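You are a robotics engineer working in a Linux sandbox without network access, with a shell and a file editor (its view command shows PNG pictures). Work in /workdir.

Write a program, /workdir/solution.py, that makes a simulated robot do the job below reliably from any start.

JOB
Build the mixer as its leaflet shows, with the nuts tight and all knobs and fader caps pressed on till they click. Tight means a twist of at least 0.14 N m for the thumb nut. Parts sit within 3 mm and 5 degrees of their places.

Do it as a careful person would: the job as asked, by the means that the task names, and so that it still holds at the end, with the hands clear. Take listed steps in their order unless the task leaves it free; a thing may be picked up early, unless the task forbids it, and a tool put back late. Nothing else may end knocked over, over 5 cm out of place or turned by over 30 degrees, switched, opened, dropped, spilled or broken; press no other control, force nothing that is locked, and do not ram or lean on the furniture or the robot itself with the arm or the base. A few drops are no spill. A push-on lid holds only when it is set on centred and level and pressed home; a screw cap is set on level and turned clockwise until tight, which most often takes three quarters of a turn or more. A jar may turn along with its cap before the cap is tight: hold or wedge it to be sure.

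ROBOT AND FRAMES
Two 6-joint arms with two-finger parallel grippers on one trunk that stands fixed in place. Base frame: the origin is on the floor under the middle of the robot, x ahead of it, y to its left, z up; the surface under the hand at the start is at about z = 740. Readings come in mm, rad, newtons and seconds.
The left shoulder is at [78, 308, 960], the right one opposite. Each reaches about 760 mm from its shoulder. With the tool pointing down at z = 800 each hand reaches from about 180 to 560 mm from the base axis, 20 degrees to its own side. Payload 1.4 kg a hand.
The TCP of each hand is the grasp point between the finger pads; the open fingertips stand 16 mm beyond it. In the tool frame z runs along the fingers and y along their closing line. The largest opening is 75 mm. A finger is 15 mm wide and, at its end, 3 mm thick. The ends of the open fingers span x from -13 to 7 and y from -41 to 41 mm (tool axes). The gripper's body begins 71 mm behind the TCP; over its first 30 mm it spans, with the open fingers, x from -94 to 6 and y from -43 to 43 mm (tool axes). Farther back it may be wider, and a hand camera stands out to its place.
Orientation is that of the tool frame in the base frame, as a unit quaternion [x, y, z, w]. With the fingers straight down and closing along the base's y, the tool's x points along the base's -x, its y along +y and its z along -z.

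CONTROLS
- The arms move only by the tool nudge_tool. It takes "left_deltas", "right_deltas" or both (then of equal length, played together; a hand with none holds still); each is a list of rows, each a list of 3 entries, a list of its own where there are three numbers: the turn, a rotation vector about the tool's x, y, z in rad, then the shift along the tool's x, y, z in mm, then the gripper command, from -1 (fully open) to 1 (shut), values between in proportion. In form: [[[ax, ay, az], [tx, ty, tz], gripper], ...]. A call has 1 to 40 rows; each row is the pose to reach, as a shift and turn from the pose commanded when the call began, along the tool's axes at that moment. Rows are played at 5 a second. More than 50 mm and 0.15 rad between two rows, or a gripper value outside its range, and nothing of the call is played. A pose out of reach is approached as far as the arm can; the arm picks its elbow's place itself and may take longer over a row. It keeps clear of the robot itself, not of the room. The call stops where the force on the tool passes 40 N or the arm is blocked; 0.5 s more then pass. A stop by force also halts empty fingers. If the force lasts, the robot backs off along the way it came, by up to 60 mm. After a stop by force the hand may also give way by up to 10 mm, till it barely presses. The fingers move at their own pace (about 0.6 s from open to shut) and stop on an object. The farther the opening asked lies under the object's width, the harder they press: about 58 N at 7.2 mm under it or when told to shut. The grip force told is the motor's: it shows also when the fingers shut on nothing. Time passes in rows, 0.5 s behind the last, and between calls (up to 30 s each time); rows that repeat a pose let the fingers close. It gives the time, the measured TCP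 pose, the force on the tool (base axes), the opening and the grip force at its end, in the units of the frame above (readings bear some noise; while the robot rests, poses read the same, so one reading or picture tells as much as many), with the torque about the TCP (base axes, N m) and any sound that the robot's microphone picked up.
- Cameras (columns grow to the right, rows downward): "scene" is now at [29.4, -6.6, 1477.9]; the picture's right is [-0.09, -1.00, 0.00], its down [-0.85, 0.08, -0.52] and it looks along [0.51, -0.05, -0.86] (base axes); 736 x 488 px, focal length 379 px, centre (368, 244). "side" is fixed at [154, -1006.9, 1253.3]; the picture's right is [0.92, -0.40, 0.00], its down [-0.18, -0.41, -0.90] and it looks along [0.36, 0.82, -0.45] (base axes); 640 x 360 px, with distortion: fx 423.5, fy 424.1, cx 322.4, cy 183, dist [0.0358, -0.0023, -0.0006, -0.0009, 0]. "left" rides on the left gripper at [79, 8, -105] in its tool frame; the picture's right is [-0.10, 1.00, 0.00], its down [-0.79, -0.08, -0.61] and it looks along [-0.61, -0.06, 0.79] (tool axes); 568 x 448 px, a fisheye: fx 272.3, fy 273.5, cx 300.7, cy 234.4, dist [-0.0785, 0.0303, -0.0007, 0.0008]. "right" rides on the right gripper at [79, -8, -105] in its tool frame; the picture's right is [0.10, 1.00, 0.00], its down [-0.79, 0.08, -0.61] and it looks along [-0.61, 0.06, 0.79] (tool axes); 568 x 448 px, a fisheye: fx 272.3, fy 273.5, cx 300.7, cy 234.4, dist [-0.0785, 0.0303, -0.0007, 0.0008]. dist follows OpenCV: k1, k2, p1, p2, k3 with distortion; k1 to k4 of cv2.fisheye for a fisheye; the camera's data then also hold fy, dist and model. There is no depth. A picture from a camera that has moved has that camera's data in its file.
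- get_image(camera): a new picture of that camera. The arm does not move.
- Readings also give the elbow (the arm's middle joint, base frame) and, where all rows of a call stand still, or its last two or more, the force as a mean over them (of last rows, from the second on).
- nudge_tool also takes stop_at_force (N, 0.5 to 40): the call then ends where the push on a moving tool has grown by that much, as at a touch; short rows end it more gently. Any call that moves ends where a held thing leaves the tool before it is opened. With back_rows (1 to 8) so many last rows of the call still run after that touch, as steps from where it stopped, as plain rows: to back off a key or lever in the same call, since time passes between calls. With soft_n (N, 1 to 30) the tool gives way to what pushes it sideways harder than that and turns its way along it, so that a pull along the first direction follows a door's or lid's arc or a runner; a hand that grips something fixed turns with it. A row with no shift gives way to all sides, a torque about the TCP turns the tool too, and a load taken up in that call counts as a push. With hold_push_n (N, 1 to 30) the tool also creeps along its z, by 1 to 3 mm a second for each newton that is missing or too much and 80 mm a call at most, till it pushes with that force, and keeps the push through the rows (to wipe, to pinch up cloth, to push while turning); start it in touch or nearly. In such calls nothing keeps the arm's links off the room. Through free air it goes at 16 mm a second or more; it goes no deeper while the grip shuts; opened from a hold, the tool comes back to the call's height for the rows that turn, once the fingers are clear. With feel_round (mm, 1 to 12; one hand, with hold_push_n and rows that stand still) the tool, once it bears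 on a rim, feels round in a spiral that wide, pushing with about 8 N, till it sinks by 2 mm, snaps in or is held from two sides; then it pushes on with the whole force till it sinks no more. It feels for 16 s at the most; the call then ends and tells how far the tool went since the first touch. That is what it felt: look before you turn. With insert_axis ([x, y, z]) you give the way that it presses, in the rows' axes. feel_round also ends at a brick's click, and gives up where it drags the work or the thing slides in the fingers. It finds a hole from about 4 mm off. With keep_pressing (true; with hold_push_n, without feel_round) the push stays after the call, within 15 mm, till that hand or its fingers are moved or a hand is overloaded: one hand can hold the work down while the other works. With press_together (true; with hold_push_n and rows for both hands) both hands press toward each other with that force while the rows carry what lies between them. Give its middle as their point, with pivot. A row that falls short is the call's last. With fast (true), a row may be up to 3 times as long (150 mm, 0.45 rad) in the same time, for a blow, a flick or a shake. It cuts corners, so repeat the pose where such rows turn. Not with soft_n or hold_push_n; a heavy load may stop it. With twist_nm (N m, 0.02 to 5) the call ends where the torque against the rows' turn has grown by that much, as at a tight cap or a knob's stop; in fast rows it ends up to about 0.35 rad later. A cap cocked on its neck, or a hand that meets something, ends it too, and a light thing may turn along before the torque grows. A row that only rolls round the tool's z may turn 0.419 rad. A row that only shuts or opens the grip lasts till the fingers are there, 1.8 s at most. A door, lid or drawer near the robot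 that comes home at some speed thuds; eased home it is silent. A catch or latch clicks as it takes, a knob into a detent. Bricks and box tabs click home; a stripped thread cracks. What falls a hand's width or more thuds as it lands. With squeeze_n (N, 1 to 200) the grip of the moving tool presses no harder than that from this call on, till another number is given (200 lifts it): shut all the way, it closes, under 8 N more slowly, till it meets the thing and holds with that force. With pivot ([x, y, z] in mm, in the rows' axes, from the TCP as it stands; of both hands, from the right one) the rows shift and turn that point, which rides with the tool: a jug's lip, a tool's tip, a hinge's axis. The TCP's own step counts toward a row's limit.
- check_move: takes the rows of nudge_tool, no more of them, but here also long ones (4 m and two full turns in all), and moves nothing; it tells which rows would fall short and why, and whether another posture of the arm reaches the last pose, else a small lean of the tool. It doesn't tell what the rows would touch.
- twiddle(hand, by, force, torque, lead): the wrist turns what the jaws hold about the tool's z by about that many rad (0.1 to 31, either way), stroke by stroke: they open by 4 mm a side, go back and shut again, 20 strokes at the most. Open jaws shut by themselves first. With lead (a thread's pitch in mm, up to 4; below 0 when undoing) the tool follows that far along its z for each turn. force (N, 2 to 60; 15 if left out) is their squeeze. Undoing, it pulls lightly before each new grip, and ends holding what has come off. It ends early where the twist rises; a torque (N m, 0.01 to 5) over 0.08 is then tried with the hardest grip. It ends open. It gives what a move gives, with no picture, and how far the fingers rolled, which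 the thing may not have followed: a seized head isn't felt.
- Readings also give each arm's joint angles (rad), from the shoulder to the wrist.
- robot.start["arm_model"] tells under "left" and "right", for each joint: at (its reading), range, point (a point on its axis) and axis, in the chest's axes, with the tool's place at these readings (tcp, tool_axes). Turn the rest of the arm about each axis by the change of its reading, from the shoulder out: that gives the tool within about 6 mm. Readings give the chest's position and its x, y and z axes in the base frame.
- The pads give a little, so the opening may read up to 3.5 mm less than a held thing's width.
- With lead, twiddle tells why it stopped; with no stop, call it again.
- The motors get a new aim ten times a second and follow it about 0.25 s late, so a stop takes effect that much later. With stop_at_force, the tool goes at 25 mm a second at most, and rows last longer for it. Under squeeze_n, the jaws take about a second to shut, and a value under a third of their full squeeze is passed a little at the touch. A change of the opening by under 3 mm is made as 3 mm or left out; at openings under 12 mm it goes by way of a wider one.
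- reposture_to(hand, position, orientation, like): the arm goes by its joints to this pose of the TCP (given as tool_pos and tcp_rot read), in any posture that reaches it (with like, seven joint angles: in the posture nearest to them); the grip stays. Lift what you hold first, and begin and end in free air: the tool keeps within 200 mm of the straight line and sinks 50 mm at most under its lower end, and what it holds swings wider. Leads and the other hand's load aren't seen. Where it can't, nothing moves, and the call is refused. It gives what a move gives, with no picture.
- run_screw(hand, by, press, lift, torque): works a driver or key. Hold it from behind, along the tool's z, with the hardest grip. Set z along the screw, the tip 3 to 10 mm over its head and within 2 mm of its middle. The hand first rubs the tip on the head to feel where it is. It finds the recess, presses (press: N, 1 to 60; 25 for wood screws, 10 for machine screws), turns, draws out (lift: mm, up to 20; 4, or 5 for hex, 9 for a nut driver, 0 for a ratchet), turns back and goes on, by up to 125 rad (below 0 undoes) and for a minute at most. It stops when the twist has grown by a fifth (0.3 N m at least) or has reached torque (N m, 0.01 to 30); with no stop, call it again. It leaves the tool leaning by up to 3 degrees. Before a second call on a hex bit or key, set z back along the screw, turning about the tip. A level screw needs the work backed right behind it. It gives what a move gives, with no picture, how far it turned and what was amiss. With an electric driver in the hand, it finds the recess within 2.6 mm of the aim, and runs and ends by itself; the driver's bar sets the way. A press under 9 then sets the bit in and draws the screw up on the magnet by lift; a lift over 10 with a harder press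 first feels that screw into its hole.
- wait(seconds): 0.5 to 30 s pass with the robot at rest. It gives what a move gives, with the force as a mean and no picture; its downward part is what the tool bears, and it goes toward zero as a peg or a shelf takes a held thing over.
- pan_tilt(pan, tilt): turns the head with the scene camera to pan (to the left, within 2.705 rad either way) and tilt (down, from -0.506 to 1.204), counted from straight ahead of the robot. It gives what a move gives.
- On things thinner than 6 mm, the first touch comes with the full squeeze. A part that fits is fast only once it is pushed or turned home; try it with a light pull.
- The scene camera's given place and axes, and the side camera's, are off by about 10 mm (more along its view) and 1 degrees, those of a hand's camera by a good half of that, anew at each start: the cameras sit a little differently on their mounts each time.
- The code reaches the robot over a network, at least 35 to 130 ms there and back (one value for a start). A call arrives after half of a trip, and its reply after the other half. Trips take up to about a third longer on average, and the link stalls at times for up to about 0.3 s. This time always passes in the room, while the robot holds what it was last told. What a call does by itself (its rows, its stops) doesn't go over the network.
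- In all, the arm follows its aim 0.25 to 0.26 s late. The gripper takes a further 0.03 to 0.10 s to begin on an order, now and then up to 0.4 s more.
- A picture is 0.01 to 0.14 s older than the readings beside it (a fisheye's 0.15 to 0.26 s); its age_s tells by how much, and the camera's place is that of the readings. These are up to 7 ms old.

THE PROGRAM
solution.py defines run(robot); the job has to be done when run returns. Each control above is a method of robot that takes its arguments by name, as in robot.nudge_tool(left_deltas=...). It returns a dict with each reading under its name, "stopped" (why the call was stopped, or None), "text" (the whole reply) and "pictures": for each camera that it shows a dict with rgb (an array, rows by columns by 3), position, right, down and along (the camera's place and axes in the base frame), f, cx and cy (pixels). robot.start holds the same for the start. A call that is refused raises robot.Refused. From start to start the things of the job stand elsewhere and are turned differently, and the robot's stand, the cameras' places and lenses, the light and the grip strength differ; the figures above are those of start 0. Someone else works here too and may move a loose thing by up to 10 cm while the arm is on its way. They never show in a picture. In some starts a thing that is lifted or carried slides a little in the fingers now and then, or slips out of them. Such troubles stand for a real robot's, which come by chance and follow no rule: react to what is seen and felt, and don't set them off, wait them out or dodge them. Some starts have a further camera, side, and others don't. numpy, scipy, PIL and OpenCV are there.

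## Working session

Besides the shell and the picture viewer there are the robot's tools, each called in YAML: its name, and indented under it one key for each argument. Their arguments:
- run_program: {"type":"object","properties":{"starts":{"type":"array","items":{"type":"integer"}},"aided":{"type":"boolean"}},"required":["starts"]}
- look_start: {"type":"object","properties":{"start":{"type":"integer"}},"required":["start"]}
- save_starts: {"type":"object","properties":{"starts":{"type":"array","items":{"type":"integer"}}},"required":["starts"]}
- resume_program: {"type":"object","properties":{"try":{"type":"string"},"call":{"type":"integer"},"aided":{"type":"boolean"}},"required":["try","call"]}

Start 0 reads:
time: 0.0
left_tool_pos: [285.9, 424.9, 967.6]
left_tcp_rot: [-0.002, 1.0, 0.005, 0.001]
left_wrist_force: [1.5, 0.1, -0.8]
left_torque: [0.02, 0.0, 0.03]
left_opening: 75.0
left_gripper_force: 0.1
left_joint angles: [-0.429, 0.091, 0.0, 1.778, 1.265, 1.58, -0.426]
left_elbow: [99.9, 318.1, 1223.1]
right_tool_pos: [362.8, -262.8, 969.8]
right_tcp_rot: [0.0, 1.0, 0.002, -0.003]
right_wrist_force: [0.5, 0.8, -0.1]
right_torque: [0.03, 0.0, 0.04]
right_opening: 75.0
right_gripper_force: 0.1
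right_joint angles: [0.106, 0.298, 0.0, 1.522, 1.325, 1.567, 0.105]
right_elbow: [157.0, -290.0, 1212.0]
chest position: [-0.0, -0.1, 960.0]
chest axes: [[1.0, -0.0004, 0.0], [0.0004, 1.0, 0.0], [0.0, 0.0, 1.0]]
head pan, tilt: [-0.087, 1.03]
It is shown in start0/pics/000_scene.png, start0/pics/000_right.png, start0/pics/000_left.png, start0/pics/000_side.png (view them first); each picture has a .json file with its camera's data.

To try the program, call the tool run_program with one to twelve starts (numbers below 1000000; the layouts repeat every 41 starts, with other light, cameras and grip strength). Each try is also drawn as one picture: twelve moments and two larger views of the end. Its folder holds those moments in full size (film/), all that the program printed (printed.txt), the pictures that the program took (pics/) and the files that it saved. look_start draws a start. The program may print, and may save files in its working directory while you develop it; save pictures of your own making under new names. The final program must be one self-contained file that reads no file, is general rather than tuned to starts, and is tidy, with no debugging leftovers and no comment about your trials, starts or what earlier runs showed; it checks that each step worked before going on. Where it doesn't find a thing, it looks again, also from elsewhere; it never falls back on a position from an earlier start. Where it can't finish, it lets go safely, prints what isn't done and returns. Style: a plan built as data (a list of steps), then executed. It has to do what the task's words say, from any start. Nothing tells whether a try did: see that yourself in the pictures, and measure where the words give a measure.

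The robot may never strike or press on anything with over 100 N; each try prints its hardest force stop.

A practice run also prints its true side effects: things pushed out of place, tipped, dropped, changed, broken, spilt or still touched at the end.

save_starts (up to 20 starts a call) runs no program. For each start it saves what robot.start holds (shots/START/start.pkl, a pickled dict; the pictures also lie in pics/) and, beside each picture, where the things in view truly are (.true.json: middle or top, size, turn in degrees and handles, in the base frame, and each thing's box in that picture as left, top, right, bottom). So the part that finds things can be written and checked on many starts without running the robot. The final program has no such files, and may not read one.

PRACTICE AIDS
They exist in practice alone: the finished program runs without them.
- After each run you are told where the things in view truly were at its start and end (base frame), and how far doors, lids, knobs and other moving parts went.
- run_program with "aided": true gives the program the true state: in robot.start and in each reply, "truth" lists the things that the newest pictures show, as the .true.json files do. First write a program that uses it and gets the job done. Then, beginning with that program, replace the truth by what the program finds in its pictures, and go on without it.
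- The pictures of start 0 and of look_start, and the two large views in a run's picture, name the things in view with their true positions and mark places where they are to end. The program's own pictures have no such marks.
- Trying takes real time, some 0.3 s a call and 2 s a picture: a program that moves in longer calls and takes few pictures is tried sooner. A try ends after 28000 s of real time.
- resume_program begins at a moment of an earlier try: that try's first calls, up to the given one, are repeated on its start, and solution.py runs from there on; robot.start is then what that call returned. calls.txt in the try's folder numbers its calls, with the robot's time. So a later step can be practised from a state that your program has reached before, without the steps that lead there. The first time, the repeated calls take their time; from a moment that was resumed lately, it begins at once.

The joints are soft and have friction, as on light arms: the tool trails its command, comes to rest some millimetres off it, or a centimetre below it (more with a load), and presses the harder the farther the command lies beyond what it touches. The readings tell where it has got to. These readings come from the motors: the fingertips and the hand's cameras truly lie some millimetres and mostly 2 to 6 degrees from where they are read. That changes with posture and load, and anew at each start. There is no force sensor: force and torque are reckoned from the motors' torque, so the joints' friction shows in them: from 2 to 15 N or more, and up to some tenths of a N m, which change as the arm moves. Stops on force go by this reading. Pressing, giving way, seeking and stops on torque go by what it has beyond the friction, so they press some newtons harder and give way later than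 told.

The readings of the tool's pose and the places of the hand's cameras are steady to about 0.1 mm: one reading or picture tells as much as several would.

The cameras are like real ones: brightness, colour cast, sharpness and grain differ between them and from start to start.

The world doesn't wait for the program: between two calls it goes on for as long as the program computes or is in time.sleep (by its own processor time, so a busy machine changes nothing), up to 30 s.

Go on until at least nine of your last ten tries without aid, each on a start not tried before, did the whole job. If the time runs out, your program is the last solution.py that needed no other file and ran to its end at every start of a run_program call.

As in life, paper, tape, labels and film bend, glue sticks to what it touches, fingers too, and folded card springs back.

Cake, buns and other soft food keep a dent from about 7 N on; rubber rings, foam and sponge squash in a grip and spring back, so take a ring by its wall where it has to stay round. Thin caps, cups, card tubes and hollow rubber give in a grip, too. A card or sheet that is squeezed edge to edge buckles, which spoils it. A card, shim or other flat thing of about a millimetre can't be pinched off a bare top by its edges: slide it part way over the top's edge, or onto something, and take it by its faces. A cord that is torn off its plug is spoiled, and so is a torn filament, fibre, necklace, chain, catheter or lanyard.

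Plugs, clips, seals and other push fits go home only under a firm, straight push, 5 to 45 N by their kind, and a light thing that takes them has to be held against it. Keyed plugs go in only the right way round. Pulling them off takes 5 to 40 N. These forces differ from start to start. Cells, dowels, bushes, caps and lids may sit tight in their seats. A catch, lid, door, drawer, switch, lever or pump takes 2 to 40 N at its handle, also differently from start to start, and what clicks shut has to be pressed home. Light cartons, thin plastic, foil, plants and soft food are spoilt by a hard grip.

```bash
cd /workdir; ls -laR . | head -60; cat start0/pics/*.json; nproc; free -g; python3 -c "import cv2, scipy, numpy; print(cv2.__version__, scipy.__version__, numpy.__version__)"; python3 --version; pip list 2>/dev/null
```

```text
.:
total 16
drwxr-xr-x  4 agent agent 4096 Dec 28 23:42 .
drwxr-xr-x 22 root  root  4096 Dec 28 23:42 ..
drwxr-xr-x  2 agent agent 4096 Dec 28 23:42 pics
drwxr-xr-x  3 agent agent 4096 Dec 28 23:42 start0

./pics:
total 8
drwxr-xr-x 2 agent agent 4096 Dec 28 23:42 .
drwxr-xr-x 4 agent agent 4096 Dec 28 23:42 ..

./start0:
total 12
drwxr-xr-x 3 agent agent 4096 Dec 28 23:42 .
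drwxr-xr-x 4 agent agent 4096 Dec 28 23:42 ..
drwxr-xr-x 2 agent agent 4096 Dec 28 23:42 pics

./start0/pics:
total 1472
drwxr-xr-x 2 agent agent   4096 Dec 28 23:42 .
drwxr-xr-x 3 agent agent   4096 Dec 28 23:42 ..
-rw-r--r-- 1 agent agent    273 Jan  1  1970 000_left.json
-rw-r--r-- 1 agent agent 364121 Jan  1  1970 000_left.png
-rw-r--r-- 1 agent agent    274 Jan  1  1970 000_right.json
-rw-r--r-- 1 agent agent 366913 Jan  1  1970 000_right.png
-rw-r--r-- 1 agent agent    195 Jan  1  1970 000_scene.json
-rw-r--r-- 1 agent agent 465841 Jan  1  1970 000_scene.png
-rw-r--r-- 1 agent agent    278 Jan  1  1970 000_side.json
-rw-r--r-- 1 agent agent 280649 Jan  1  1970 000_side.png
{"position": [206.4, 431.9, 1071.6], "right": [0.0947, 0.9955, 0.0101], "down": [0.7866, -0.081, 0.6121], "along": [0.6101, -0.0499, -0.7907], "f": 272.3, "cx": 300.7, "cy": 234.4, "fy": 273.5, "dist": [-0.0785, 0.0303, -0.0007, 0.0008], "model": "fisheye", "age_s": 0.165}{"position": [284.7, -270.5, 1075.1], "right": [-0.0971, 0.9953, 0.0036], "down": [0.7907, 0.0749, 0.6076], "along": [0.6045, 0.0619, -0.7942], "f": 272.3, "cx": 300.7, "cy": 234.4, "fy": 273.5, "dist": [-0.0785, 0.0303, -0.0007, 0.0008], "model": "fisheye", "age_s": 0.166}{"position": [29.4, -6.6, 1477.9], "right": [-0.0877, -0.9961, 0.0], "down": [-0.8535, 0.0751, -0.5157], "along": [0.5137, -0.0452, -0.8568], "f": 378.9, "cx": 368.0, "cy": 244.0, "age_s": 0.046}{"position": [154.0, -1006.9, 1253.3], "right": [0.9153, -0.4027, 0.0], "down": [-0.1795, -0.4079, -0.8952], "along": [0.3605, 0.8194, -0.4457], "f": 423.5, "cx": 322.4, "cy": 183.0, "fy": 424.1, "dist": [0.0358, -0.0023, -0.0006, -0.0009, 0], "model": "radial", "age_s": 0.042}2
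               total        used        free      shared  buff/cache   available
Mem:               3           0           3           0           0           3
Swap:              0           0           0
4.12.0 1.16.1 2.3.5
Python 3.13.15
```

View /workdir/start0/pics/000_scene.png

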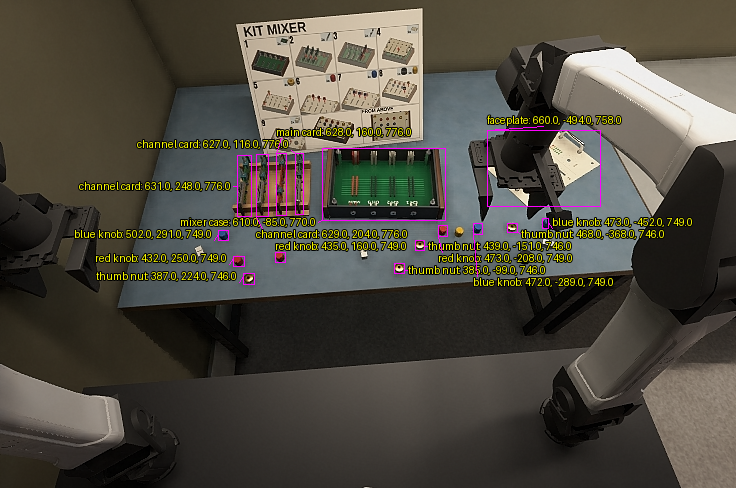

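View /workdir/start0/pics/000_right.png

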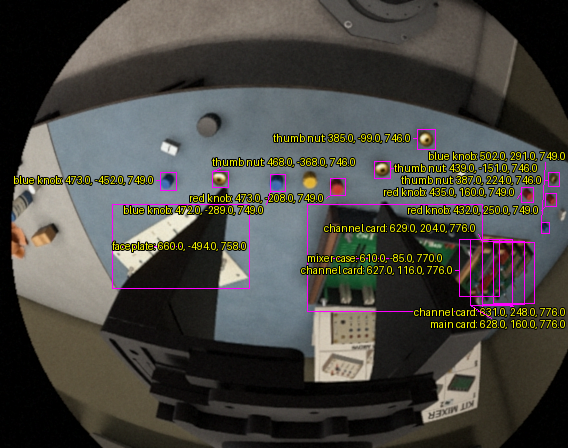

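View /workdir/start0/pics/000_left.png

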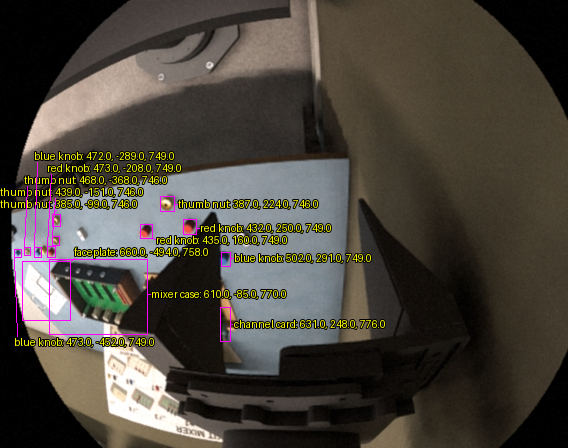

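View /workdir/start0/pics/000_side.png

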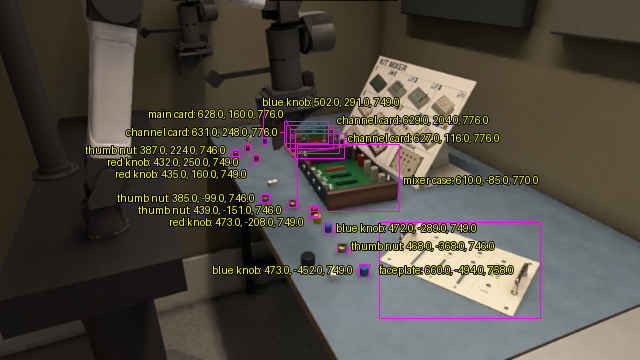

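save_starts:
  starts: [0,1,2,3,4,5,6,7,8,9,10,11,12,13,14,15,16,17,18,19]

```text
shots/0: start.pkl, pics/000_scene.true.json, pics/000_right.true.json, pics/000_left.true.json, pics/000_side.true.json
shots/1: start.pkl, pics/000_scene.true.json, pics/000_right.true.json, pics/000_left.true.json, pics/000_side.true.json
shots/2: start.pkl, pics/000_scene.true.json, pics/000_right.true.json, pics/000_left.true.json, pics/000_side.true.json
shots/3: start.pkl, pics/000_scene.true.json, pics/000_right.true.json, pics/000_left.true.json, pics/000_side.true.json
shots/4: start.pkl, pics/000_scene.true.json, pics/000_right.true.json, pics/000_left.true.json, pics/000_side.true.json
shots/5: start.pkl, pics/000_scene.true.json, pics/000_right.true.json, pics/000_left.true.json, pics/000_side.true.json
shots/6: start.pkl, pics/000_scene.true.json, pics/000_right.true.json, pics/000_left.true.json, pics/000_side.true.json
shots/7: start.pkl, pics/000_scene.true.json, pics/000_right.true.json, pics/000_left.true.json, pics/000_side.true.json
shots/8: start.pkl, pics/000_scene.true.json, pics/000_right.true.json, pics/000_left.true.json, pics/000_side.true.json
shots/9: start.pkl, pics/000_scene.true.json, pics/000_right.true.json, pics/000_left.true.json, pics/000_side.true.json
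shots/10: start.pkl, pics/000_scene.true.json, pics/000_right.true.json, pics/000_left.true.json, pics/000_side.true.json
shots/11: start.pkl, pics/000_scene.true.json, pics/000_right.true.json, pics/000_left.true.json, pics/000_side.true.json
shots/12: start.pkl, pics/000_scene.true.json, pics/000_right.true.json, pics/000_left.true.json, pics/000_side.true.json
shots/13: start.pkl, pics/000_scene.true.json, pics/000_right.true.json, pics/000_left.true.json, pics/000_side.true.json
shots/14: start.pkl, pics/000_scene.true.json, pics/000_right.true.json, pics/000_left.true.json, pics/000_side.true.json
shots/15: start.pkl, pics/000_scene.true.json, pics/000_right.true.json, pics/000_left.true.json, pics/000_side.true.json
shots/16: start.pkl, pics/000_scene.true.json, pics/000_right.true.json, pics/000_left.true.json, pics/000_side.true.json
shots/17: start.pkl, pics/000_scene.true.json, pics/000_right.true.json, pics/000_left.true.json, pics/000_side.true.json
shots/18: start.pkl, pics/000_scene.true.json, pics/000_right.true.json, pics/000_left.true.json, pics/000_side.true.json
shots/19: start.pkl, pics/000_scene.true.json, pics/000_right.true.json, pics/000_left.true.json, pics/000_side.true.json
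```

```bash
cd /workdir; ls -R shots/0; cat shots/0/pics/000_scene.true.json; python3 -c "
import pickle
d=pickle.load(open('shots/0/start.pkl','rb'))
for k,v in d.items():
    if k=='pictures':
        for c,p in v.items(): print(c,{a:(b if a!='rgb' else b.shape) for a,b in p.items()})
    else: print(k,repr(v))
"
```

```text
shots/0:
pics
start.pkl

shots/0/pics:
000_left.json
000_left.png
000_left.true.json
000_right.json
000_right.png
000_right.true.json
000_scene.json
000_scene.png
000_scene.true.json
000_side.json
000_side.png
000_side.true.json
{"time_s": 0.0, "things": [{"name": "mixer case", "centre": [610.0, -85.0, 770.0], "size": [276.0, 184.0, 61.0], "yaw": 85.0, "tilt": 0, "foot_top_z": [740.0, 800.0], "box": [322, 148, 445, 220]}, {"name": "channel card", "centre": [631.0, 248.0, 776.0], "size": [12.0, 160.0, 60.0], "yaw": -92.0, "tilt": 0, "foot_top_z": [746.0, 806.0], "box": [237, 155, 251, 216]}, {"name": "channel card", "centre": [627.0, 116.0, 776.0], "size": [12.0, 160.0, 60.0], "yaw": -92.0, "tilt": 0, "foot_top_z": [746.0, 806.0], "box": [295, 153, 303, 214]}, {"name": "channel card", "centre": [629.0, 204.0, 776.0], "size": [12.0, 160.0, 60.0], "yaw": -92.0, "tilt": 0, "foot_top_z": [746.0, 806.0], "box": [256, 154, 268, 216]}, {"name": "main card", "centre": [628.0, 160.0, 776.0], "size": [12.0, 160.0, 60.0], "yaw": -92.0, "tilt": 0, "foot_top_z": [746.0, 806.0], "box": [276, 153, 286, 215]}, {"name": "faceplate", "centre": [660.0, -494.0, 758.0], "size": [250.0, 180.0, 35.0], "yaw": -61.0, "tilt": 0, "foot_top_z": [740.0, 775.0], "box": [487, 130, 600, 206]}, {"name": "thumb nut", "centre": [385.0, -99.0, 746.0], "size": [19.0, 19.0, 13.0], "yaw": -27.0, "tilt": 0, "foot_top_z": [740.0, 753.0], "box": [394, 263, 404, 273]}, {"name": "thumb nut",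 "centre": [387.0, 224.0, 746.0], "size": [19.0, 19.0, 13.0], "yaw": 61.0, "tilt": 0, "foot_top_z": [740.0, 753.0], "box": [243, 273, 254, 284]}, {"name": "thumb nut", "centre": [439.0, -151.0, 746.0], "size": [19.0, 19.0, 13.0], "yaw": 87.0, "tilt": 0, "foot_top_z": [740.0, 753.0], "box": [415, 240, 424, 250]}, {"name": "thumb nut", "centre": [468.0, -368.0, 746.0], "size": [19.0, 19.0, 13.0], "yaw": 169.0, "tilt": 0, "foot_top_z": [740.0, 753.0], "box": [507, 223, 517, 232]}, {"name": "red knob", "centre": [432.0, 250.0, 749.0], "size": [17.0, 17.0, 18.0], "yaw": 65.0, "tilt": 0, "foot_top_z": [740.0, 758.0], "box": [233, 256, 244, 266]}, {"name": "red knob", "centre": [435.0, 160.0, 749.0], "size": [17.0, 17.0, 18.0], "yaw": -9.0, "tilt": 0, "foot_top_z": [740.0, 758.0], "box": [275, 252, 285, 262]}, {"name": "red knob", "centre": [473.0, -208.0, 749.0], "size": [17.0, 17.0, 18.0], "yaw": 107.0, "tilt": 0, "foot_top_z": [740.0, 758.0], "box": [438, 225, 447, 236]}, {"name": "blue knob", "centre": [502.0, 291.0, 749.0], "size": [17.0, 17.0, 18.0], "yaw": 120.0, "tilt": 0, "foot_top_z": [740.0, 758.0], "box": [218, 230, 228, 240]}, {"name": "blue knob", "centre": [473.0, -452.0, 749.0], "size": [17.0, 17.0, 18.0], "yaw": 177.0, "tilt": 0, "foot_top_z": [740.0, 758.0], "box": [542, 218, 548, 228]}, {"name": "blue knob", "centre": [472.0, -289.0, 749.0], "size": [17.0, 17.0, 18.0], "yaw": 170.0, "tilt": 0, "foot_top_z": [740.0, 758.0], "box": [473, 223, 482, 234]}]}stopped None
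text 'time: 0.0\nleft_tool_pos: [285.9, 424.9, 967.6]\nleft_tcp_rot: [-0.002, 1.0, 0.005, 0.001]\nleft_wrist_force: [1.5, 0.1, -0.8]\nleft_torque: [0.02, 0.0, 0.03]\nleft_opening: 75.0\nleft_gripper_force: 0.1\nleft_joint angles: [-0.429, 0.091, 0.0, 1.778, 1.265, 1.58, -0.426]\nleft_elbow: [99.9, 318.1, 1223.1]\nright_tool_pos: [362.8, -262.8, 969.8]\nright_tcp_rot: [0.0, 1.0, 0.002, -0.003]\nright_wrist_force: [0.5, 0.8, -0.1]\nright_torque: [0.03, 0.0, 0.04]\nright_opening: 75.0\nright_gripper_force: 0.1\nright_joint angles: [0.106, 0.298, 0.0, 1.522, 1.325, 1.567, 0.105]\nright_elbow: [157.0, -290.0, 1212.0]\nchest position: [-0.0, -0.1, 960.0]\nchest axes: [[1.0, -0.0004, 0.0], [0.0004, 1.0, 0.0], [0.0, 0.0, 1.0]]\nhead pan, tilt: [-0.087, 1.03]'
time 0.0
left_tool_pos [285.9, 424.9, 967.6]
left_tcp_rot [-0.002, 1.0, 0.005, 0.001]
left_wrist_force [1.5, 0.1, -0.8]
left_torque [0.02, 0.0, 0.03]
left_opening 75.0
left_gripper_force 0.1
left_joint angles [-0.429, 0.091, 0.0, 1.778, 1.265, 1.58, -0.426]
left_elbow [99.9, 318.1, 1223.1]
right_tool_pos [362.8, -262.8, 969.8]
right_tcp_rot [0.0, 1.0, 0.002, -0.003]
right_wrist_force [0.5, 0.8, -0.1]
right_torque [0.03, 0.0, 0.04]
right_opening 75.0
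right_gripper_force 0.1
right_joint angles [0.106, 0.298, 0.0, 1.522, 1.325, 1.567, 0.105]
right_elbow [157.0, -290.0, 1212.0]
chest position [-0.0, -0.1, 960.0]
chest axes [[1.0, -0.0004, 0.0], [0.0004, 1.0, 0.0], [0.0, 0.0, 1.0]]
head pan, tilt [-0.087, 1.03]
scene {'position': array([  29.4,   -6.6, 1477.9]), 'right': array([-0.0877, -0.9961,  0.    ]), 'down': array([-0.8535,  0.0751, -0.5157]), 'along': array([ 0.5137, -0.0452, -0.8568]), 'f': 378.9, 'cx': 368.0, 'cy': 244.0, 'age_s': 0.046, 'rgb': (488, 736, 3)}
right {'position': array([ 284.7, -270.5, 1075.1]), 'right': array([-0.0971,  0.9953,  0.0036]), 'down': array([0.7907, 0.0749, 0.6076]), 'along': array([ 0.6045,  0.0619, -0.7942]), 'f': 272.3, 'cx': 300.7, 'cy': 234.4, 'fy': 273.5, 'dist': array([-0.0785,  0.0303, -0.0007,  0.0008]), 'model': 'fisheye', 'age_s': 0.166, 'rgb': (448, 568, 3)}
left {'position': array([ 206.4,  431.9, 1071.6]), 'right': array([0.0947, 0.9955, 0.0101]), 'down': array([ 0.7866, -0.081 ,  0.6121]), 'along': array([ 0.6101, -0.0499, -0.7907]), 'f': 272.3, 'cx': 300.7, 'cy': 234.4, 'fy': 273.5, 'dist': array([-0.0785,  0.0303, -0.0007,  0.0008]), 'model': 'fisheye', 'age_s': 0.165, 'rgb': (448, 568, 3)}
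side {'position': array([  154. , -1006.9,  1253.3]), 'right': array([ 0.9153, -0.4027,  0.    ]), 'down': array([-0.1795, -0.4079, -0.8952]), 'along': array([ 0.3605,  0.8194, -0.4457]), 'f': 423.5, 'cx': 322.4, 'cy': 183.0, 'fy': 424.1, 'dist': array([ 0.0358, -0.0023, -0.0006, -0.0009,  0.    ]), 'model': 'radial', 'age_s': 0.042, 'rgb': (360, 640, 3)}
arm_model {'left': {'at': [-0.43005, 0.09146, 0.0, 1.77867, 1.26589, 1.57917, -0.42638], 'range': [[-2.58309, 3.01942], [-1.53589, 2.05949], [0.0, 0.0], [0.03491, 3.05433], [-1.53589, 1.53589], [0.03491, 3.10669], [-2.05949, 2.05949]], 'point': [[60.0, 300.0, -40.9], [78.2, 308.3, 0.0], [78.2, 308.3, 0.0], [100.1, 318.4, 262.9], [329.0, 423.3, 248.0], [365.3, 440.0, 174.2], [329.4, 423.9, 138.7]], 'axis': [[0.0, 0.0, -1.0], [-0.4169, 0.909, 0.0], [0.0, 0.0, 0.0], [-0.4169, 0.909, 0.0], [-0.4169, 0.909, 0.0], [0.9089, 0.4169, 0.0057], [-0.0017, -0.0099, 1.0]], 'slides': [False, False, False, False, False, False, False], 'tcp': [285.6, 425.0, 7.6], 'tool_axes': [[-1.0, -0.0037, -0.0017], [-0.0037, 0.9999, 0.0099], [0.0017, 0.0099, -1.0]]}, 'right': {'at': [0.10594, 0.29863, 0.0, 1.5221, 1.32558, 1.56731, 0.10507], 'range': [[-2.58309, 3.01942], [-1.53589, 2.05949], [0.0, 0.0], [0.03491, 3.05433], [-1.53589, 1.53589], [0.03491, 3.10669], [-2.05949, 2.05949]], 'point': [[60.0, -300.0, -40.9], [79.9, -297.9, 0.0], [79.9, -297.9, 0.0], [157.1, -289.7, 252.3], [408.0, -263.0, 249.8], [446.9, -258.9, 175.6], [407.4, -263.0, 140.5]], 'axis': [[0.0, 0.0, 1.0], [-0.1057, 0.9944, 0.0], [0.0, 0.0, 0.0], [-0.1057, 0.9944, 0.0], [-0.1057, 0.9944, 0.0], [-0.9944, -0.1057, 0.0047], [-0.0051, 0.003, -1.0]], 'slides': [False, False, False, False, False, False, False], 'tcp': [362.8, -262.6, 9.8], 'tool_axes': [[-1.0, -0.0009, 0.0051], [-0.0009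, 1.0, 0.003], [-0.0051, 0.003, -1.0]]}}
```

save_starts:
  starts: [20,21,22,23,24]

```text
shots/20: start.pkl, pics/000_scene.true.json, pics/000_right.true.json, pics/000_left.true.json, pics/000_side.true.json
shots/21: start.pkl, pics/000_scene.true.json, pics/000_right.true.json, pics/000_left.true.json, pics/000_side.true.json
shots/22: start.pkl, pics/000_scene.true.json, pics/000_right.true.json, pics/000_left.true.json, pics/000_side.true.json
shots/23: start.pkl, pics/000_scene.true.json, pics/000_right.true.json, pics/000_left.true.json, pics/000_side.true.json
shots/24: start.pkl, pics/000_scene.true.json, pics/000_right.true.json, pics/000_left.true.json, pics/000_side.true.json
```

```bash
cd /workdir; mkdir -p v; cat > crop.py <<'E'
import sys,cv2
f,x0,y0,x1,y1,s=sys.argv[1],*map(float,sys.argv[2:7])
im=cv2.imread(f)[int(y0):int(y1),int(x0):int(x1)]
cv2.imwrite(sys.argv[7] if len(sys.argv)>7 else 'v/c.png',cv2.resize(im,None,fx=s,fy=s,interpolation=cv2.INTER_CUBIC))
E
python3 crop.py shots/0/pics/000_scene.png 220 0 450 160 6 v/a.png;python3 crop.py shots/0/pics/000_scene.png 170 110 620 300 3.5 v/b.png
```

```text
(no output)
```

View /workdir/v/a.png

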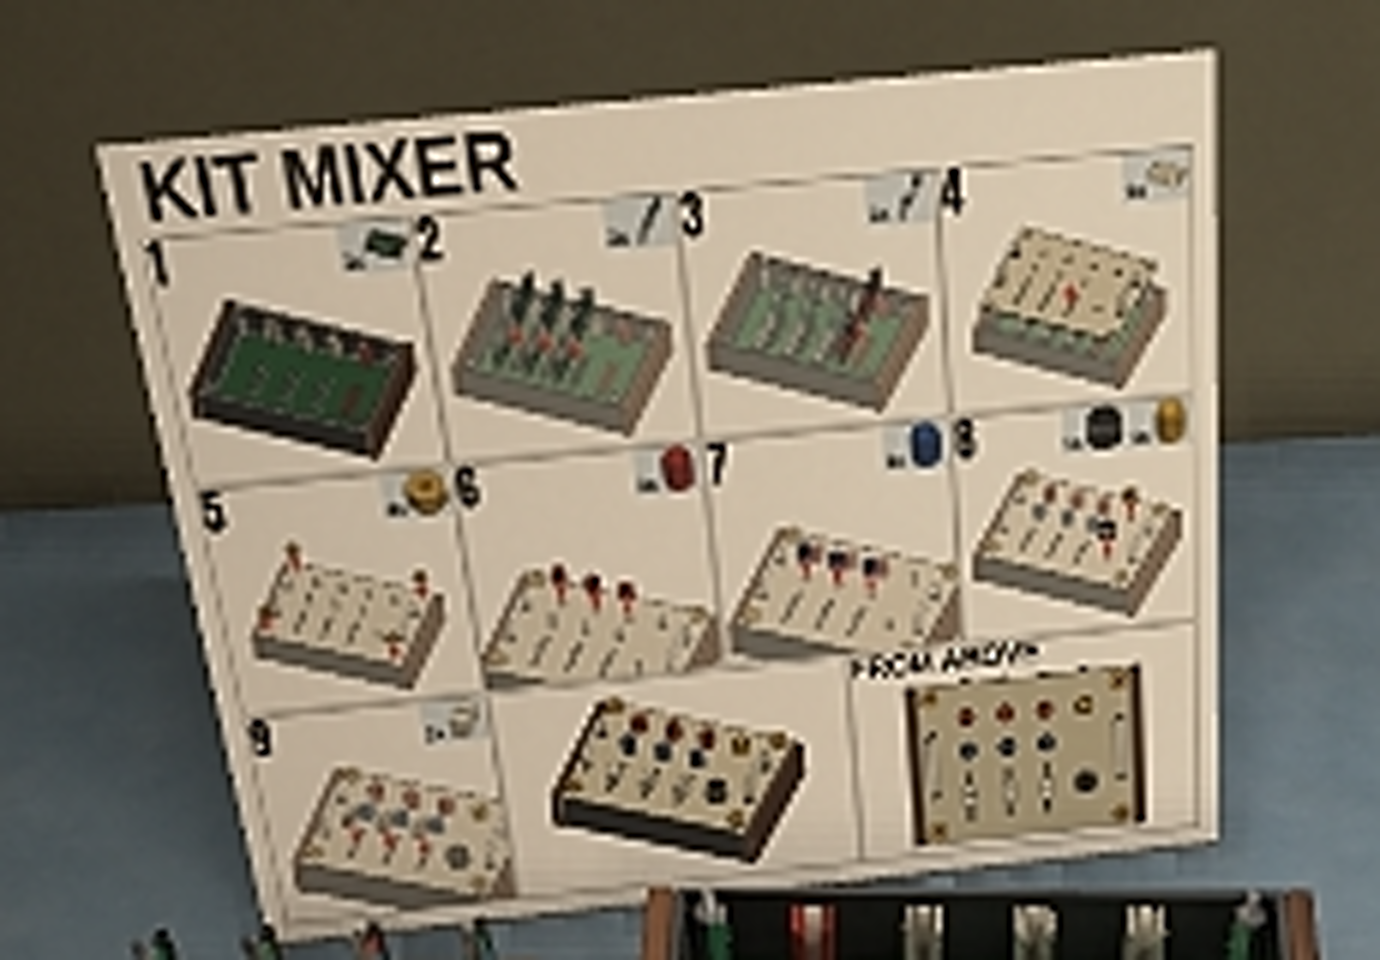

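View /workdir/v/b.png

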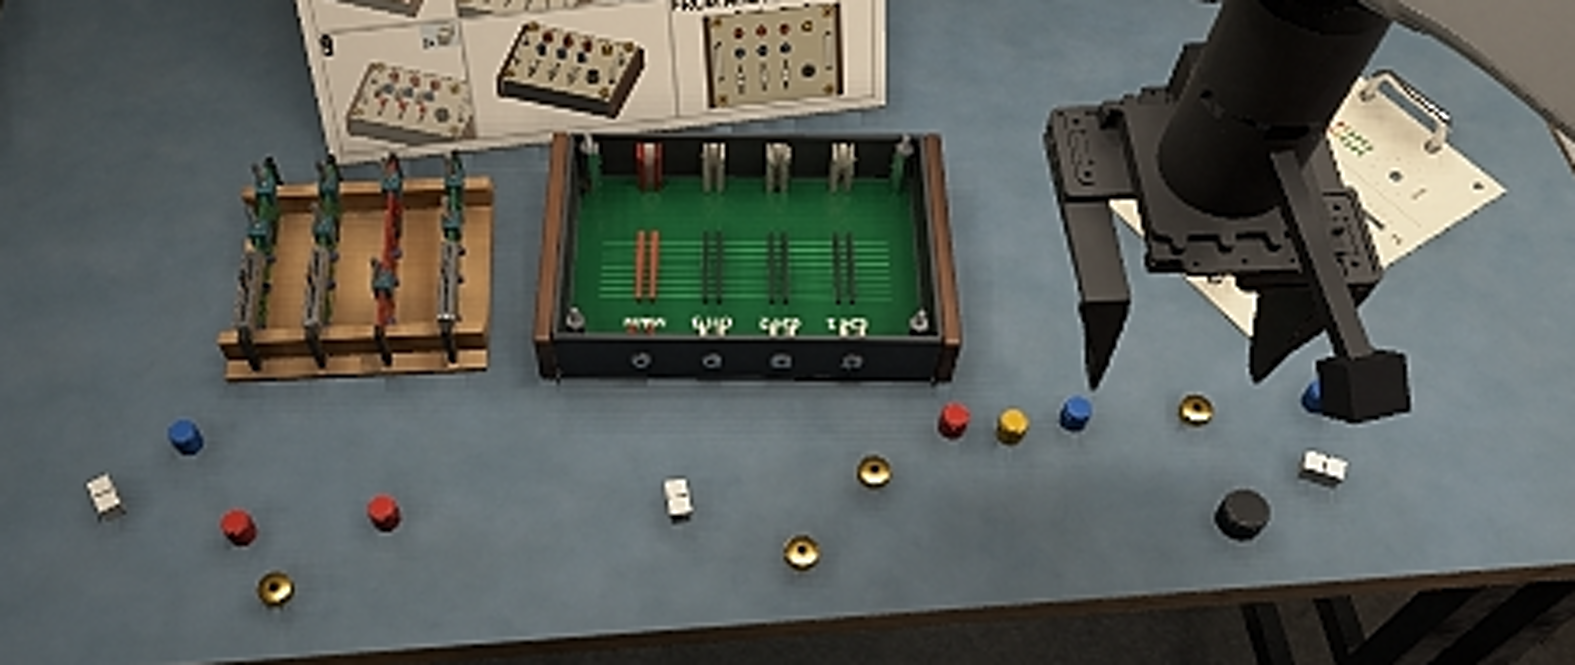

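```bash
cd /workdir; cat > mont.py <<'E'
import sys,cv2,numpy as np
def mont(ims,nc):
    h=max(i.shape[0] for i in ims); w=max(i.shape[1] for i in ims)
    nr=(len(ims)+nc-1)//nc
    o=np.zeros((nr*h,nc*w,3),np.uint8)
    for k,i in enumerate(ims):
        o[k//nc*h:k//nc*h+i.shape[0],k%nc*w:k%nc*w+i.shape[1]]=i
    return o
E
python3 -c "
import cv2
from mont import mont
ims=[]
for s in range(1,13):
    im=cv2.imread(f'shots/{s}/pics/000_scene.png')[:340].copy()
    cv2.putText(im,str(s),(5,20),0,.7,(0,255,255),2); ims.append(im)
cv2.imwrite('v/a.png',mont(ims[:6],2));cv2.imwrite('v/b.png',mont(ims[6:],2))
"
python3 -c "
import json,glob
for s in range(25):
    th={}
    for f in glob.glob(f'shots/{s}/pics/*.true.json'):
        for t in json.load(open(f))['things']: th[(t['name'],tuple(t['centre']))]=t
    print(s,'; '.join(f\"{k[0][:4]} {int(k[1][0])},{int(k[1][1])},{int(k[1][2])} y{int(t['yaw'])}\" for k,t in sorted(th.items()) if k[0] in('mixer case','faceplate','main card')), set(k[0] for k in th)-{'mixer case','faceplate','main card','channel card','thumb nut','red knob','blue knob'})
"
```

```text
0 face 660,-494,758 y-61; main 628,160,776 y-92; mixe 610,-85,770 y85 set()
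1 face 541,-284,758 y-98; main 528,354,776 y-90; mixe 572,108,770 y-79 set()
2 face 634,-312,758 y-179; main 598,313,776 y-85; mixe 616,30,770 y-90 set()
3 face 628,-239,758 y95; main 617,350,776 y-92; mixe 628,120,770 y-96 set()
4 face 760,-406,758 y40; main 652,267,776 y-89; mixe 675,-14,770 y-95 set()
5 face 576,-275,758 y89; main 634,314,776 y-85; mixe 626,53,770 y-86 set()
6 face 548,-319,758 y-11; main 595,268,776 y-92; mixe 561,29,770 y-90 set()
7 face 744,-406,758 y-95; main 576,275,776 y-92; mixe 596,14,770 y-89 set()
8 face 625,-300,758 y-171; main 545,335,776 y-92; mixe 592,95,770 y-96 set()
9 face 680,-276,758 y22; main 503,358,776 y-82; mixe 557,115,770 y-84 set()
10 face 673,-339,758 y-117; main 650,298,776 y-75; mixe 622,4,770 y76 set()
11 face 608,-406,758 y-79; main 587,202,776 y-95; mixe 612,-64,770 y-99 set()
12 face 552,-402,758 y-111; main 530,201,776 y-85; mixe 557,-74,770 y-88 set()
13 face 679,-403,758 y-13; main 598,225,776 y-124; mixe 631,-100,770 y-95 set()
14 face 661,-390,758 y-13; main 597,253,776 y-93; mixe 591,-18,770 y-89 set()
15 face 727,-301,758 y5; main 565,332,776 y-103; mixe 565,75,770 y-88 set()
16 face 621,-332,758 y-85; main 631,274,776 y-95; mixe 589,22,770 y-86 set()
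17 face 632,-354,758 y-172; main 543,290,776 y-92; mixe 559,60,770 y-91 set()
18 face 726,-351,758 y144; main 636,295,776 y-81; mixe 580,18,770 y-88 set()
19 face 653,-293,758 y-88; main 637,280,776 y-92; mixe 616,38,770 y-106 set()
20 face 592,-303,758 y-123; main 591,309,776 y-69; mixe 554,41,770 y-94 set()
21 face 643,-265,758 y-97; main 651,337,776 y-75; mixe 605,54,770 y-111 set()
22 face 674,-287,758 y177; main 614,296,776 y-81; mixe 565,57,770 y-88 set()
23 face 600,-323,758 y170; main 604,309,776 y-92; mixe 588,44,770 y-88 set()
24 face 578,-443,758 y109; main 543,202,776 y-105; mixe 541,-95,770 y91 set()
```

View /workdir/v/a.png

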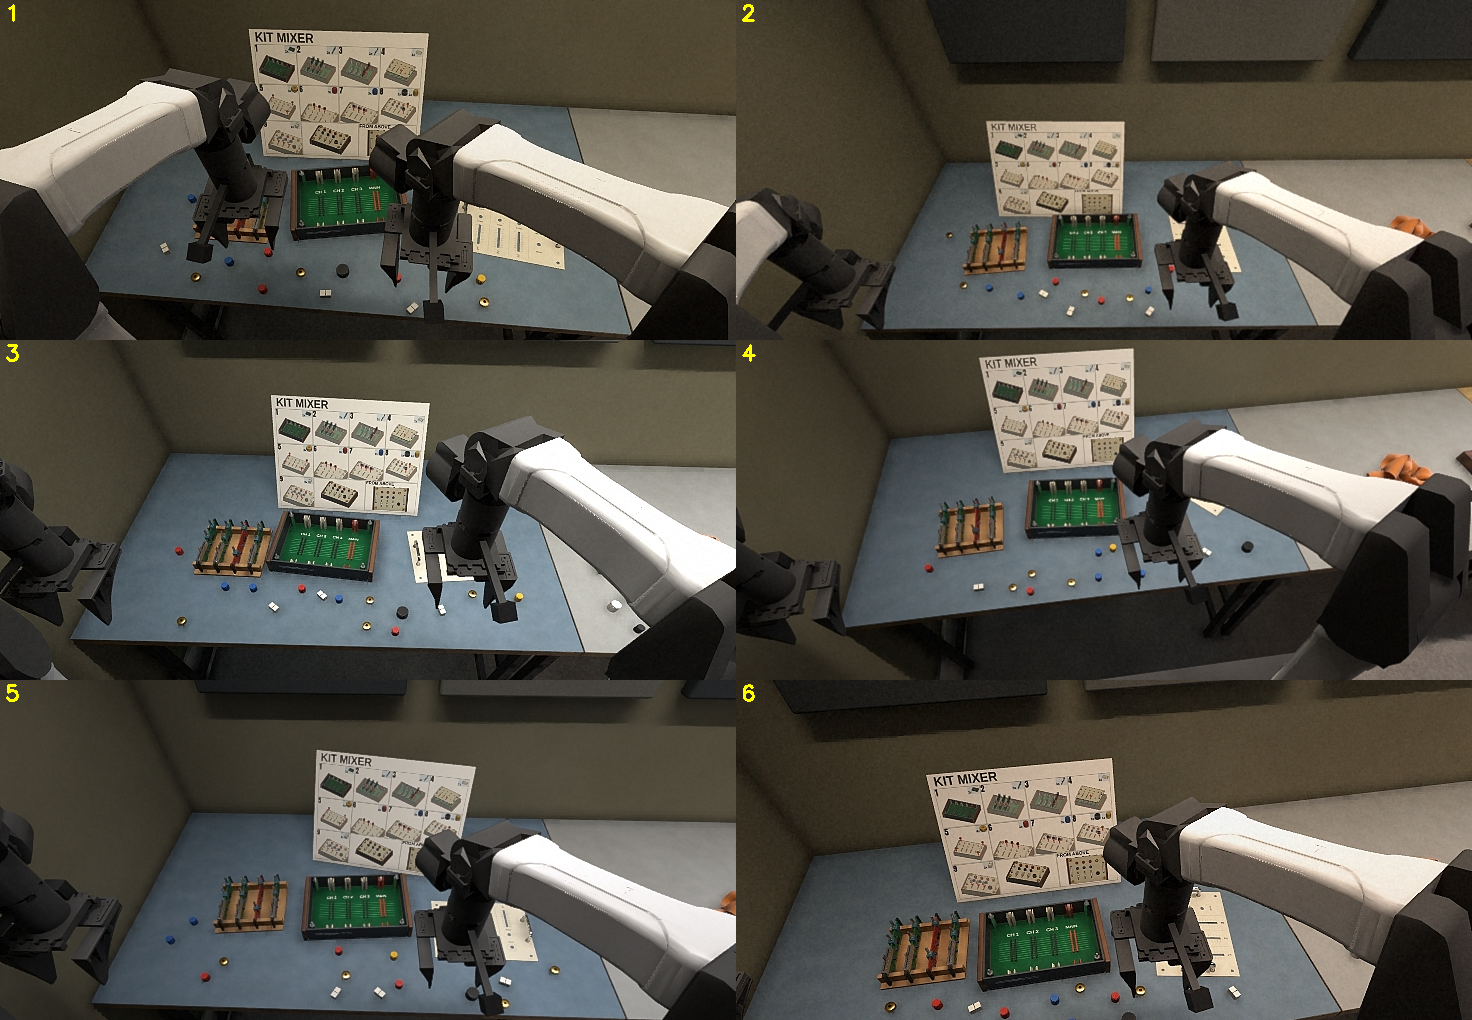

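View /workdir/v/b.png

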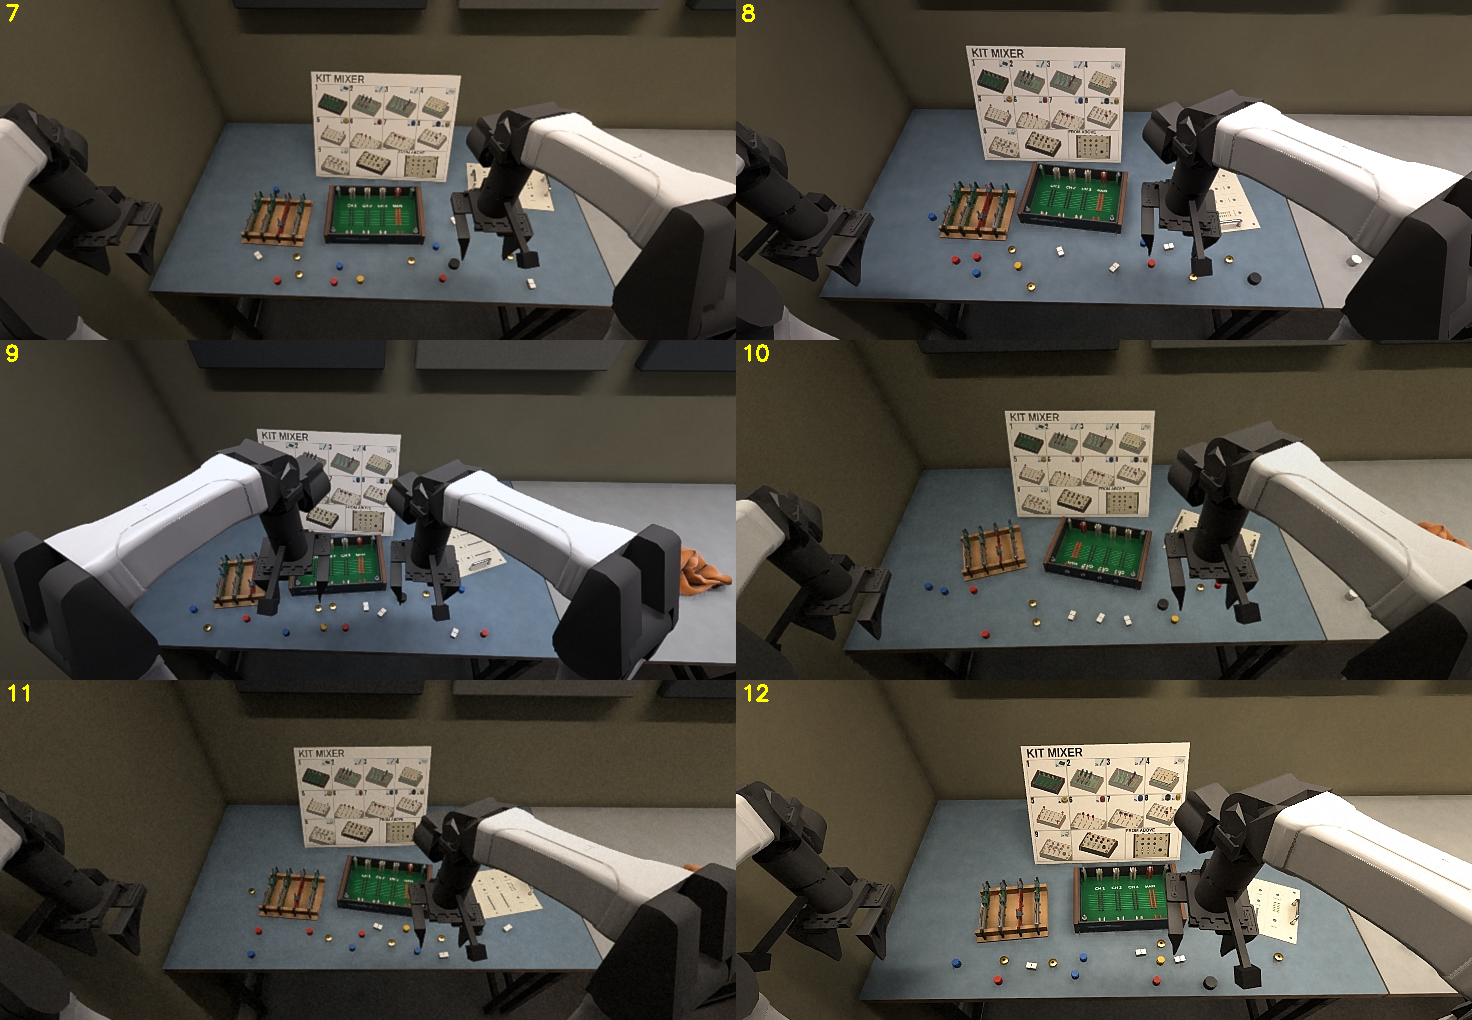

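```bash
cd /workdir; cat > solution.py <<'E'
import numpy as np, time, os, sys, pickle
from scipy.spatial.transform import Rotation as Ro
def run(robot):
    print(os.getcwd(), os.listdir('.'), [k for k in dir(robot) if not k.startswith('__')])
    print(robot.start.keys()); print(robot.start.get('truth'))
    r=robot.nudge_tool(left_deltas=[[[0,0,0],[0,0,-30],-1]]*2,right_deltas=[[[0,0,0],[0,0,-30],-1]]*2)
    print(r['text'], r.keys(), r['pictures'].keys())
    r=robot.wait(seconds=1); print(r['text'])
    r=robot.check_move(right_deltas=[[[0,0,0],[-100,0,200],-1],[[0,0,0],[-200,0,200],-1],[[0,0,0],[-300,0,200],-1]]); print(r['text'], r.keys())
    r=robot.get_image(camera='right'); print(r['text'], r.keys(), r['pictures'].keys()); print(r.get('truth'))
    def q(tilt,yaw):
        R0=np.array([[-1,0,0],[0,1,0],[0,0,-1.]])
        return list((Ro.from_euler('z',yaw,degrees=True)*Ro.from_euler('y',-tilt,degrees=True)*Ro.from_matrix(R0)).as_quat())
    def go(h,p,t,y):
        try:
            r=robot.reposture_to(hand=h,position=p,orientation=q(t,y)); print(p,q(t,y)); print(r['text'])
        except robot.Refused as e: print('refused',e)
        robot.get_image(camera=h)
    go('right',[300,-450,1000],0,0)
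    go('left',[300,450,1000],0,0)
    robot.get_image(camera='scene')
    go('left',[480,340,860],0,0)
    go('left',[540,340,850],20,0)
    go('left',[500,220,830],20,40)
    go('left',[520,130,860],10,-10)
    go('left',[580,110,850],30,-10)
    go('left',[660,110,960],45,-10)
    go('left',[700,110,930],50,-10)
    go('left',[300,450,1000],0,0)
    go('right',[480,-300,860],0,0)
    go('right',[540,-300,830],15,0)
    go('right',[420,-150,790],0,0)
    go('right',[400,-50,790],0,20)
E
```

```text
(no output)
```

run_program:
  starts: [1]
  aided: true

```text
start 1: the program ran to its end; ended at 22 s after 33 calls; force stops 0; side effects: none; picture: runs/003_start1/film.png
truly, at the start (base frame, mm): mixer case middle [572.0, 108.0, 770.0], turned -79.0 degrees; channel card middle [529.0, 442.0, 776.0], turned -90.0 degrees; channel card middle [528.0, 310.0, 776.0], turned -90.0 degrees; channel card middle [528.0, 398.0, 776.0], turned -90.0 degrees; main card middle [528.0, 354.0, 776.0], turned -90.0 degrees; faceplate middle [541.0, -284.0, 758.0], turned -98.0 degrees; thumb nut middle [703.0, 504.0, 746.0], turned -38.0 degrees; thumb nut middle [343.0, 424.0, 746.0], turned 132.0 degrees; thumb nut middle [374.0, 194.0, 746.0], turned -152.0 degrees; thumb nut middle [337.0, -208.0, 746.0], turned -106.0 degrees; red knob middle [327.0, 269.0, 749.0], turned 23.0 degrees; red knob middle [419.0, 278.0, 749.0], turned -171.0 degrees; red knob middle [378.0, -21.0, 749.0], turned 4.0 degrees; blue knob middle [557.0, 506.0, 749.0], turned -95.0 degrees; blue knob middle [590.0, -108.0, 749.0], turned -139.0 degrees; blue knob middle [388.0, 361.0, 749.0], turned 122.0 degrees
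truly, at the end (base frame, mm): mixer case middle [572.0, 108.0, 770.0], turned -79.0 degrees; channel card middle [529.0, 442.0, 776.0], turned -90.0 degrees; channel card middle [528.0, 310.0, 776.0], turned -90.0 degrees; channel card middle [528.0, 398.0, 776.0], turned -90.0 degrees; main card middle [528.0, 354.0, 776.0], turned -90.0 degrees; faceplate middle [541.0, -284.0, 758.0], turned -98.0 degrees; thumb nut middle [703.0, 504.0, 746.0], turned -38.0 degrees; thumb nut middle [343.0, 424.0, 746.0], turned 132.0 degrees; thumb nut middle [374.0, 194.0, 746.0], turned -152.0 degrees; thumb nut middle [337.0, -208.0, 746.0], turned -106.0 degrees; red knob middle [327.0, 269.0, 749.0], turned 23.0 degrees; red knob middle [419.0, 278.0, 749.0], turned -171.0 degrees; red knob middle [378.0, -21.0, 749.0], turned 4.0 degrees; blue knob middle [557.0, 506.0, 749.0], turned -95.0 degrees; blue knob middle [590.0, -108.0, 749.0], turned -139.0 degrees; blue knob middle [388.0, 361.0, 749.0], turned 122.0 degrees
(0.0), np.float64(0.9914448613738104), np.float64(0.0), np.float64(0.13052619222005157)]
time: 19.6
left_tool_pos: [299.5, 451.1, 999.7]
left_tcp_rot: [-0.002, 1.0, 0.003, -0.003]
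left_wrist_force: [1.2, 0.4, 0.5]
left_torque: [0.01, 0.05, 0.02]
left_opening: 75.0
left_gripper_force: 0.2
left_joint angles: [-0.485, 0.19, 0.0, 1.538, 1.414, 1.578, -0.482]
left_elbow: [121.9, 332.9, 1219.0]
right_tool_pos: [540.4, -299.9, 831.0]
right_tcp_rot: [-0.001, 0.991, 0.001, 0.13]
right_wrist_force: [-4.7, 0.8, 1.3]
right_torque: [-0.06, 0.06, 0.03]
right_opening: 75.0
right_gripper_force: 0.0
right_joint angles: [0.0, 0.838, 0.0, 1.222, 0.819, 1.569, -0.002]
right_elbow: [275.9, -299.9, 1137.1]
chest position: [0.2, -0.0, 960.0]
chest axes: [[1.0, 0.0, 0.0], [0.0, 1.0, 0.0], [0.0, 0.0, 1.0]]
head pan, tilt: [0.075, 1.035]
[420, -150, 790] [np.float64(0.0), np.float64(1.0), np.float64(0.0), np.float64(0.0)]
time: 20.9
left_tool_pos: [299.5, 451.0, 999.7]
left_tcp_rot: [-0.002, 1.0, 0.003, -0.003]
left_wrist_force: [0.8, 1.0, -0.1]
left_torque: [0.05, 0.05, 0.02]
left_opening: 75.0
left_gripper_force: 0.1
left_joint angles: [-0.485, 0.19, 0.0, 1.538, 1.414, 1.578, -0.482]
left_elbow: [121.9, 332.9, 1219.0]
right_tool_pos: [420.4, -149.9, 789.3]
right_tcp_rot: [-0.001, 1.0, 0.003, 0.0]
right_wrist_force: [5.9, 2.2, -1.6]
right_torque: [-0.02, -0.02, 0.05]
right_opening: 75.0
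right_gripper_force: 0.0
right_joint angles: [0.354, 0.789, 0.0, 1.503, 0.85, 1.567, 0.353]
right_elbow: [254.1, -228.1, 1146.1]
chest position: [0.2, -0.0, 960.0]
chest axes: [[1.0, 0.0, 0.0], [0.0, 1.0, 0.0], [0.0, 0.0, 1.0]]
head pan, tilt: [0.075, 1.035]
[400, -50, 790] [np.float64(-0.17364817766693036), np.float64(0.9848077530122081), np.float64(0.0), np.float64(0.0)]
time: 22.0
left_tool_pos: [299.7, 450.5, 999.9]
left_tcp_rot: [-0.002, 1.0, 0.003, -0.003]
left_wrist_force: [0.6, -0.7, -0.1]
left_torque: [-0.01, 0.0, 0.03]
left_opening: 75.0
left_gripper_force: 0.0
left_joint angles: [-0.485, 0.19, 0.0, 1.538, 1.414, 1.578, -0.482]
left_elbow: [121.9, 332.9, 1219.0]
right_tool_pos: [401.6, -50.2, 790.1]
right_tcp_rot: [-0.17, 0.985, 0.003, 0.004]
right_wrist_force: [-4.6, -2.2, 0.3]
right_torque: [0.02, -0.01, -0.06]
right_opening: 75.0
right_gripper_force: 0.0
right_joint angles: [0.604, 0.908, 0.0, 1.274, 0.949, 1.567, 0.262]
right_elbow: [248.0, -170.1, 1122.0]
chest position: [0.2, -0.0, 960.0]
chest axes: [[1.0, 0.0, 0.0], [0.0, 1.0, 0.0], [0.0, 0.0, 1.0]]
head pan, tilt: [0.075, 1.035]
```

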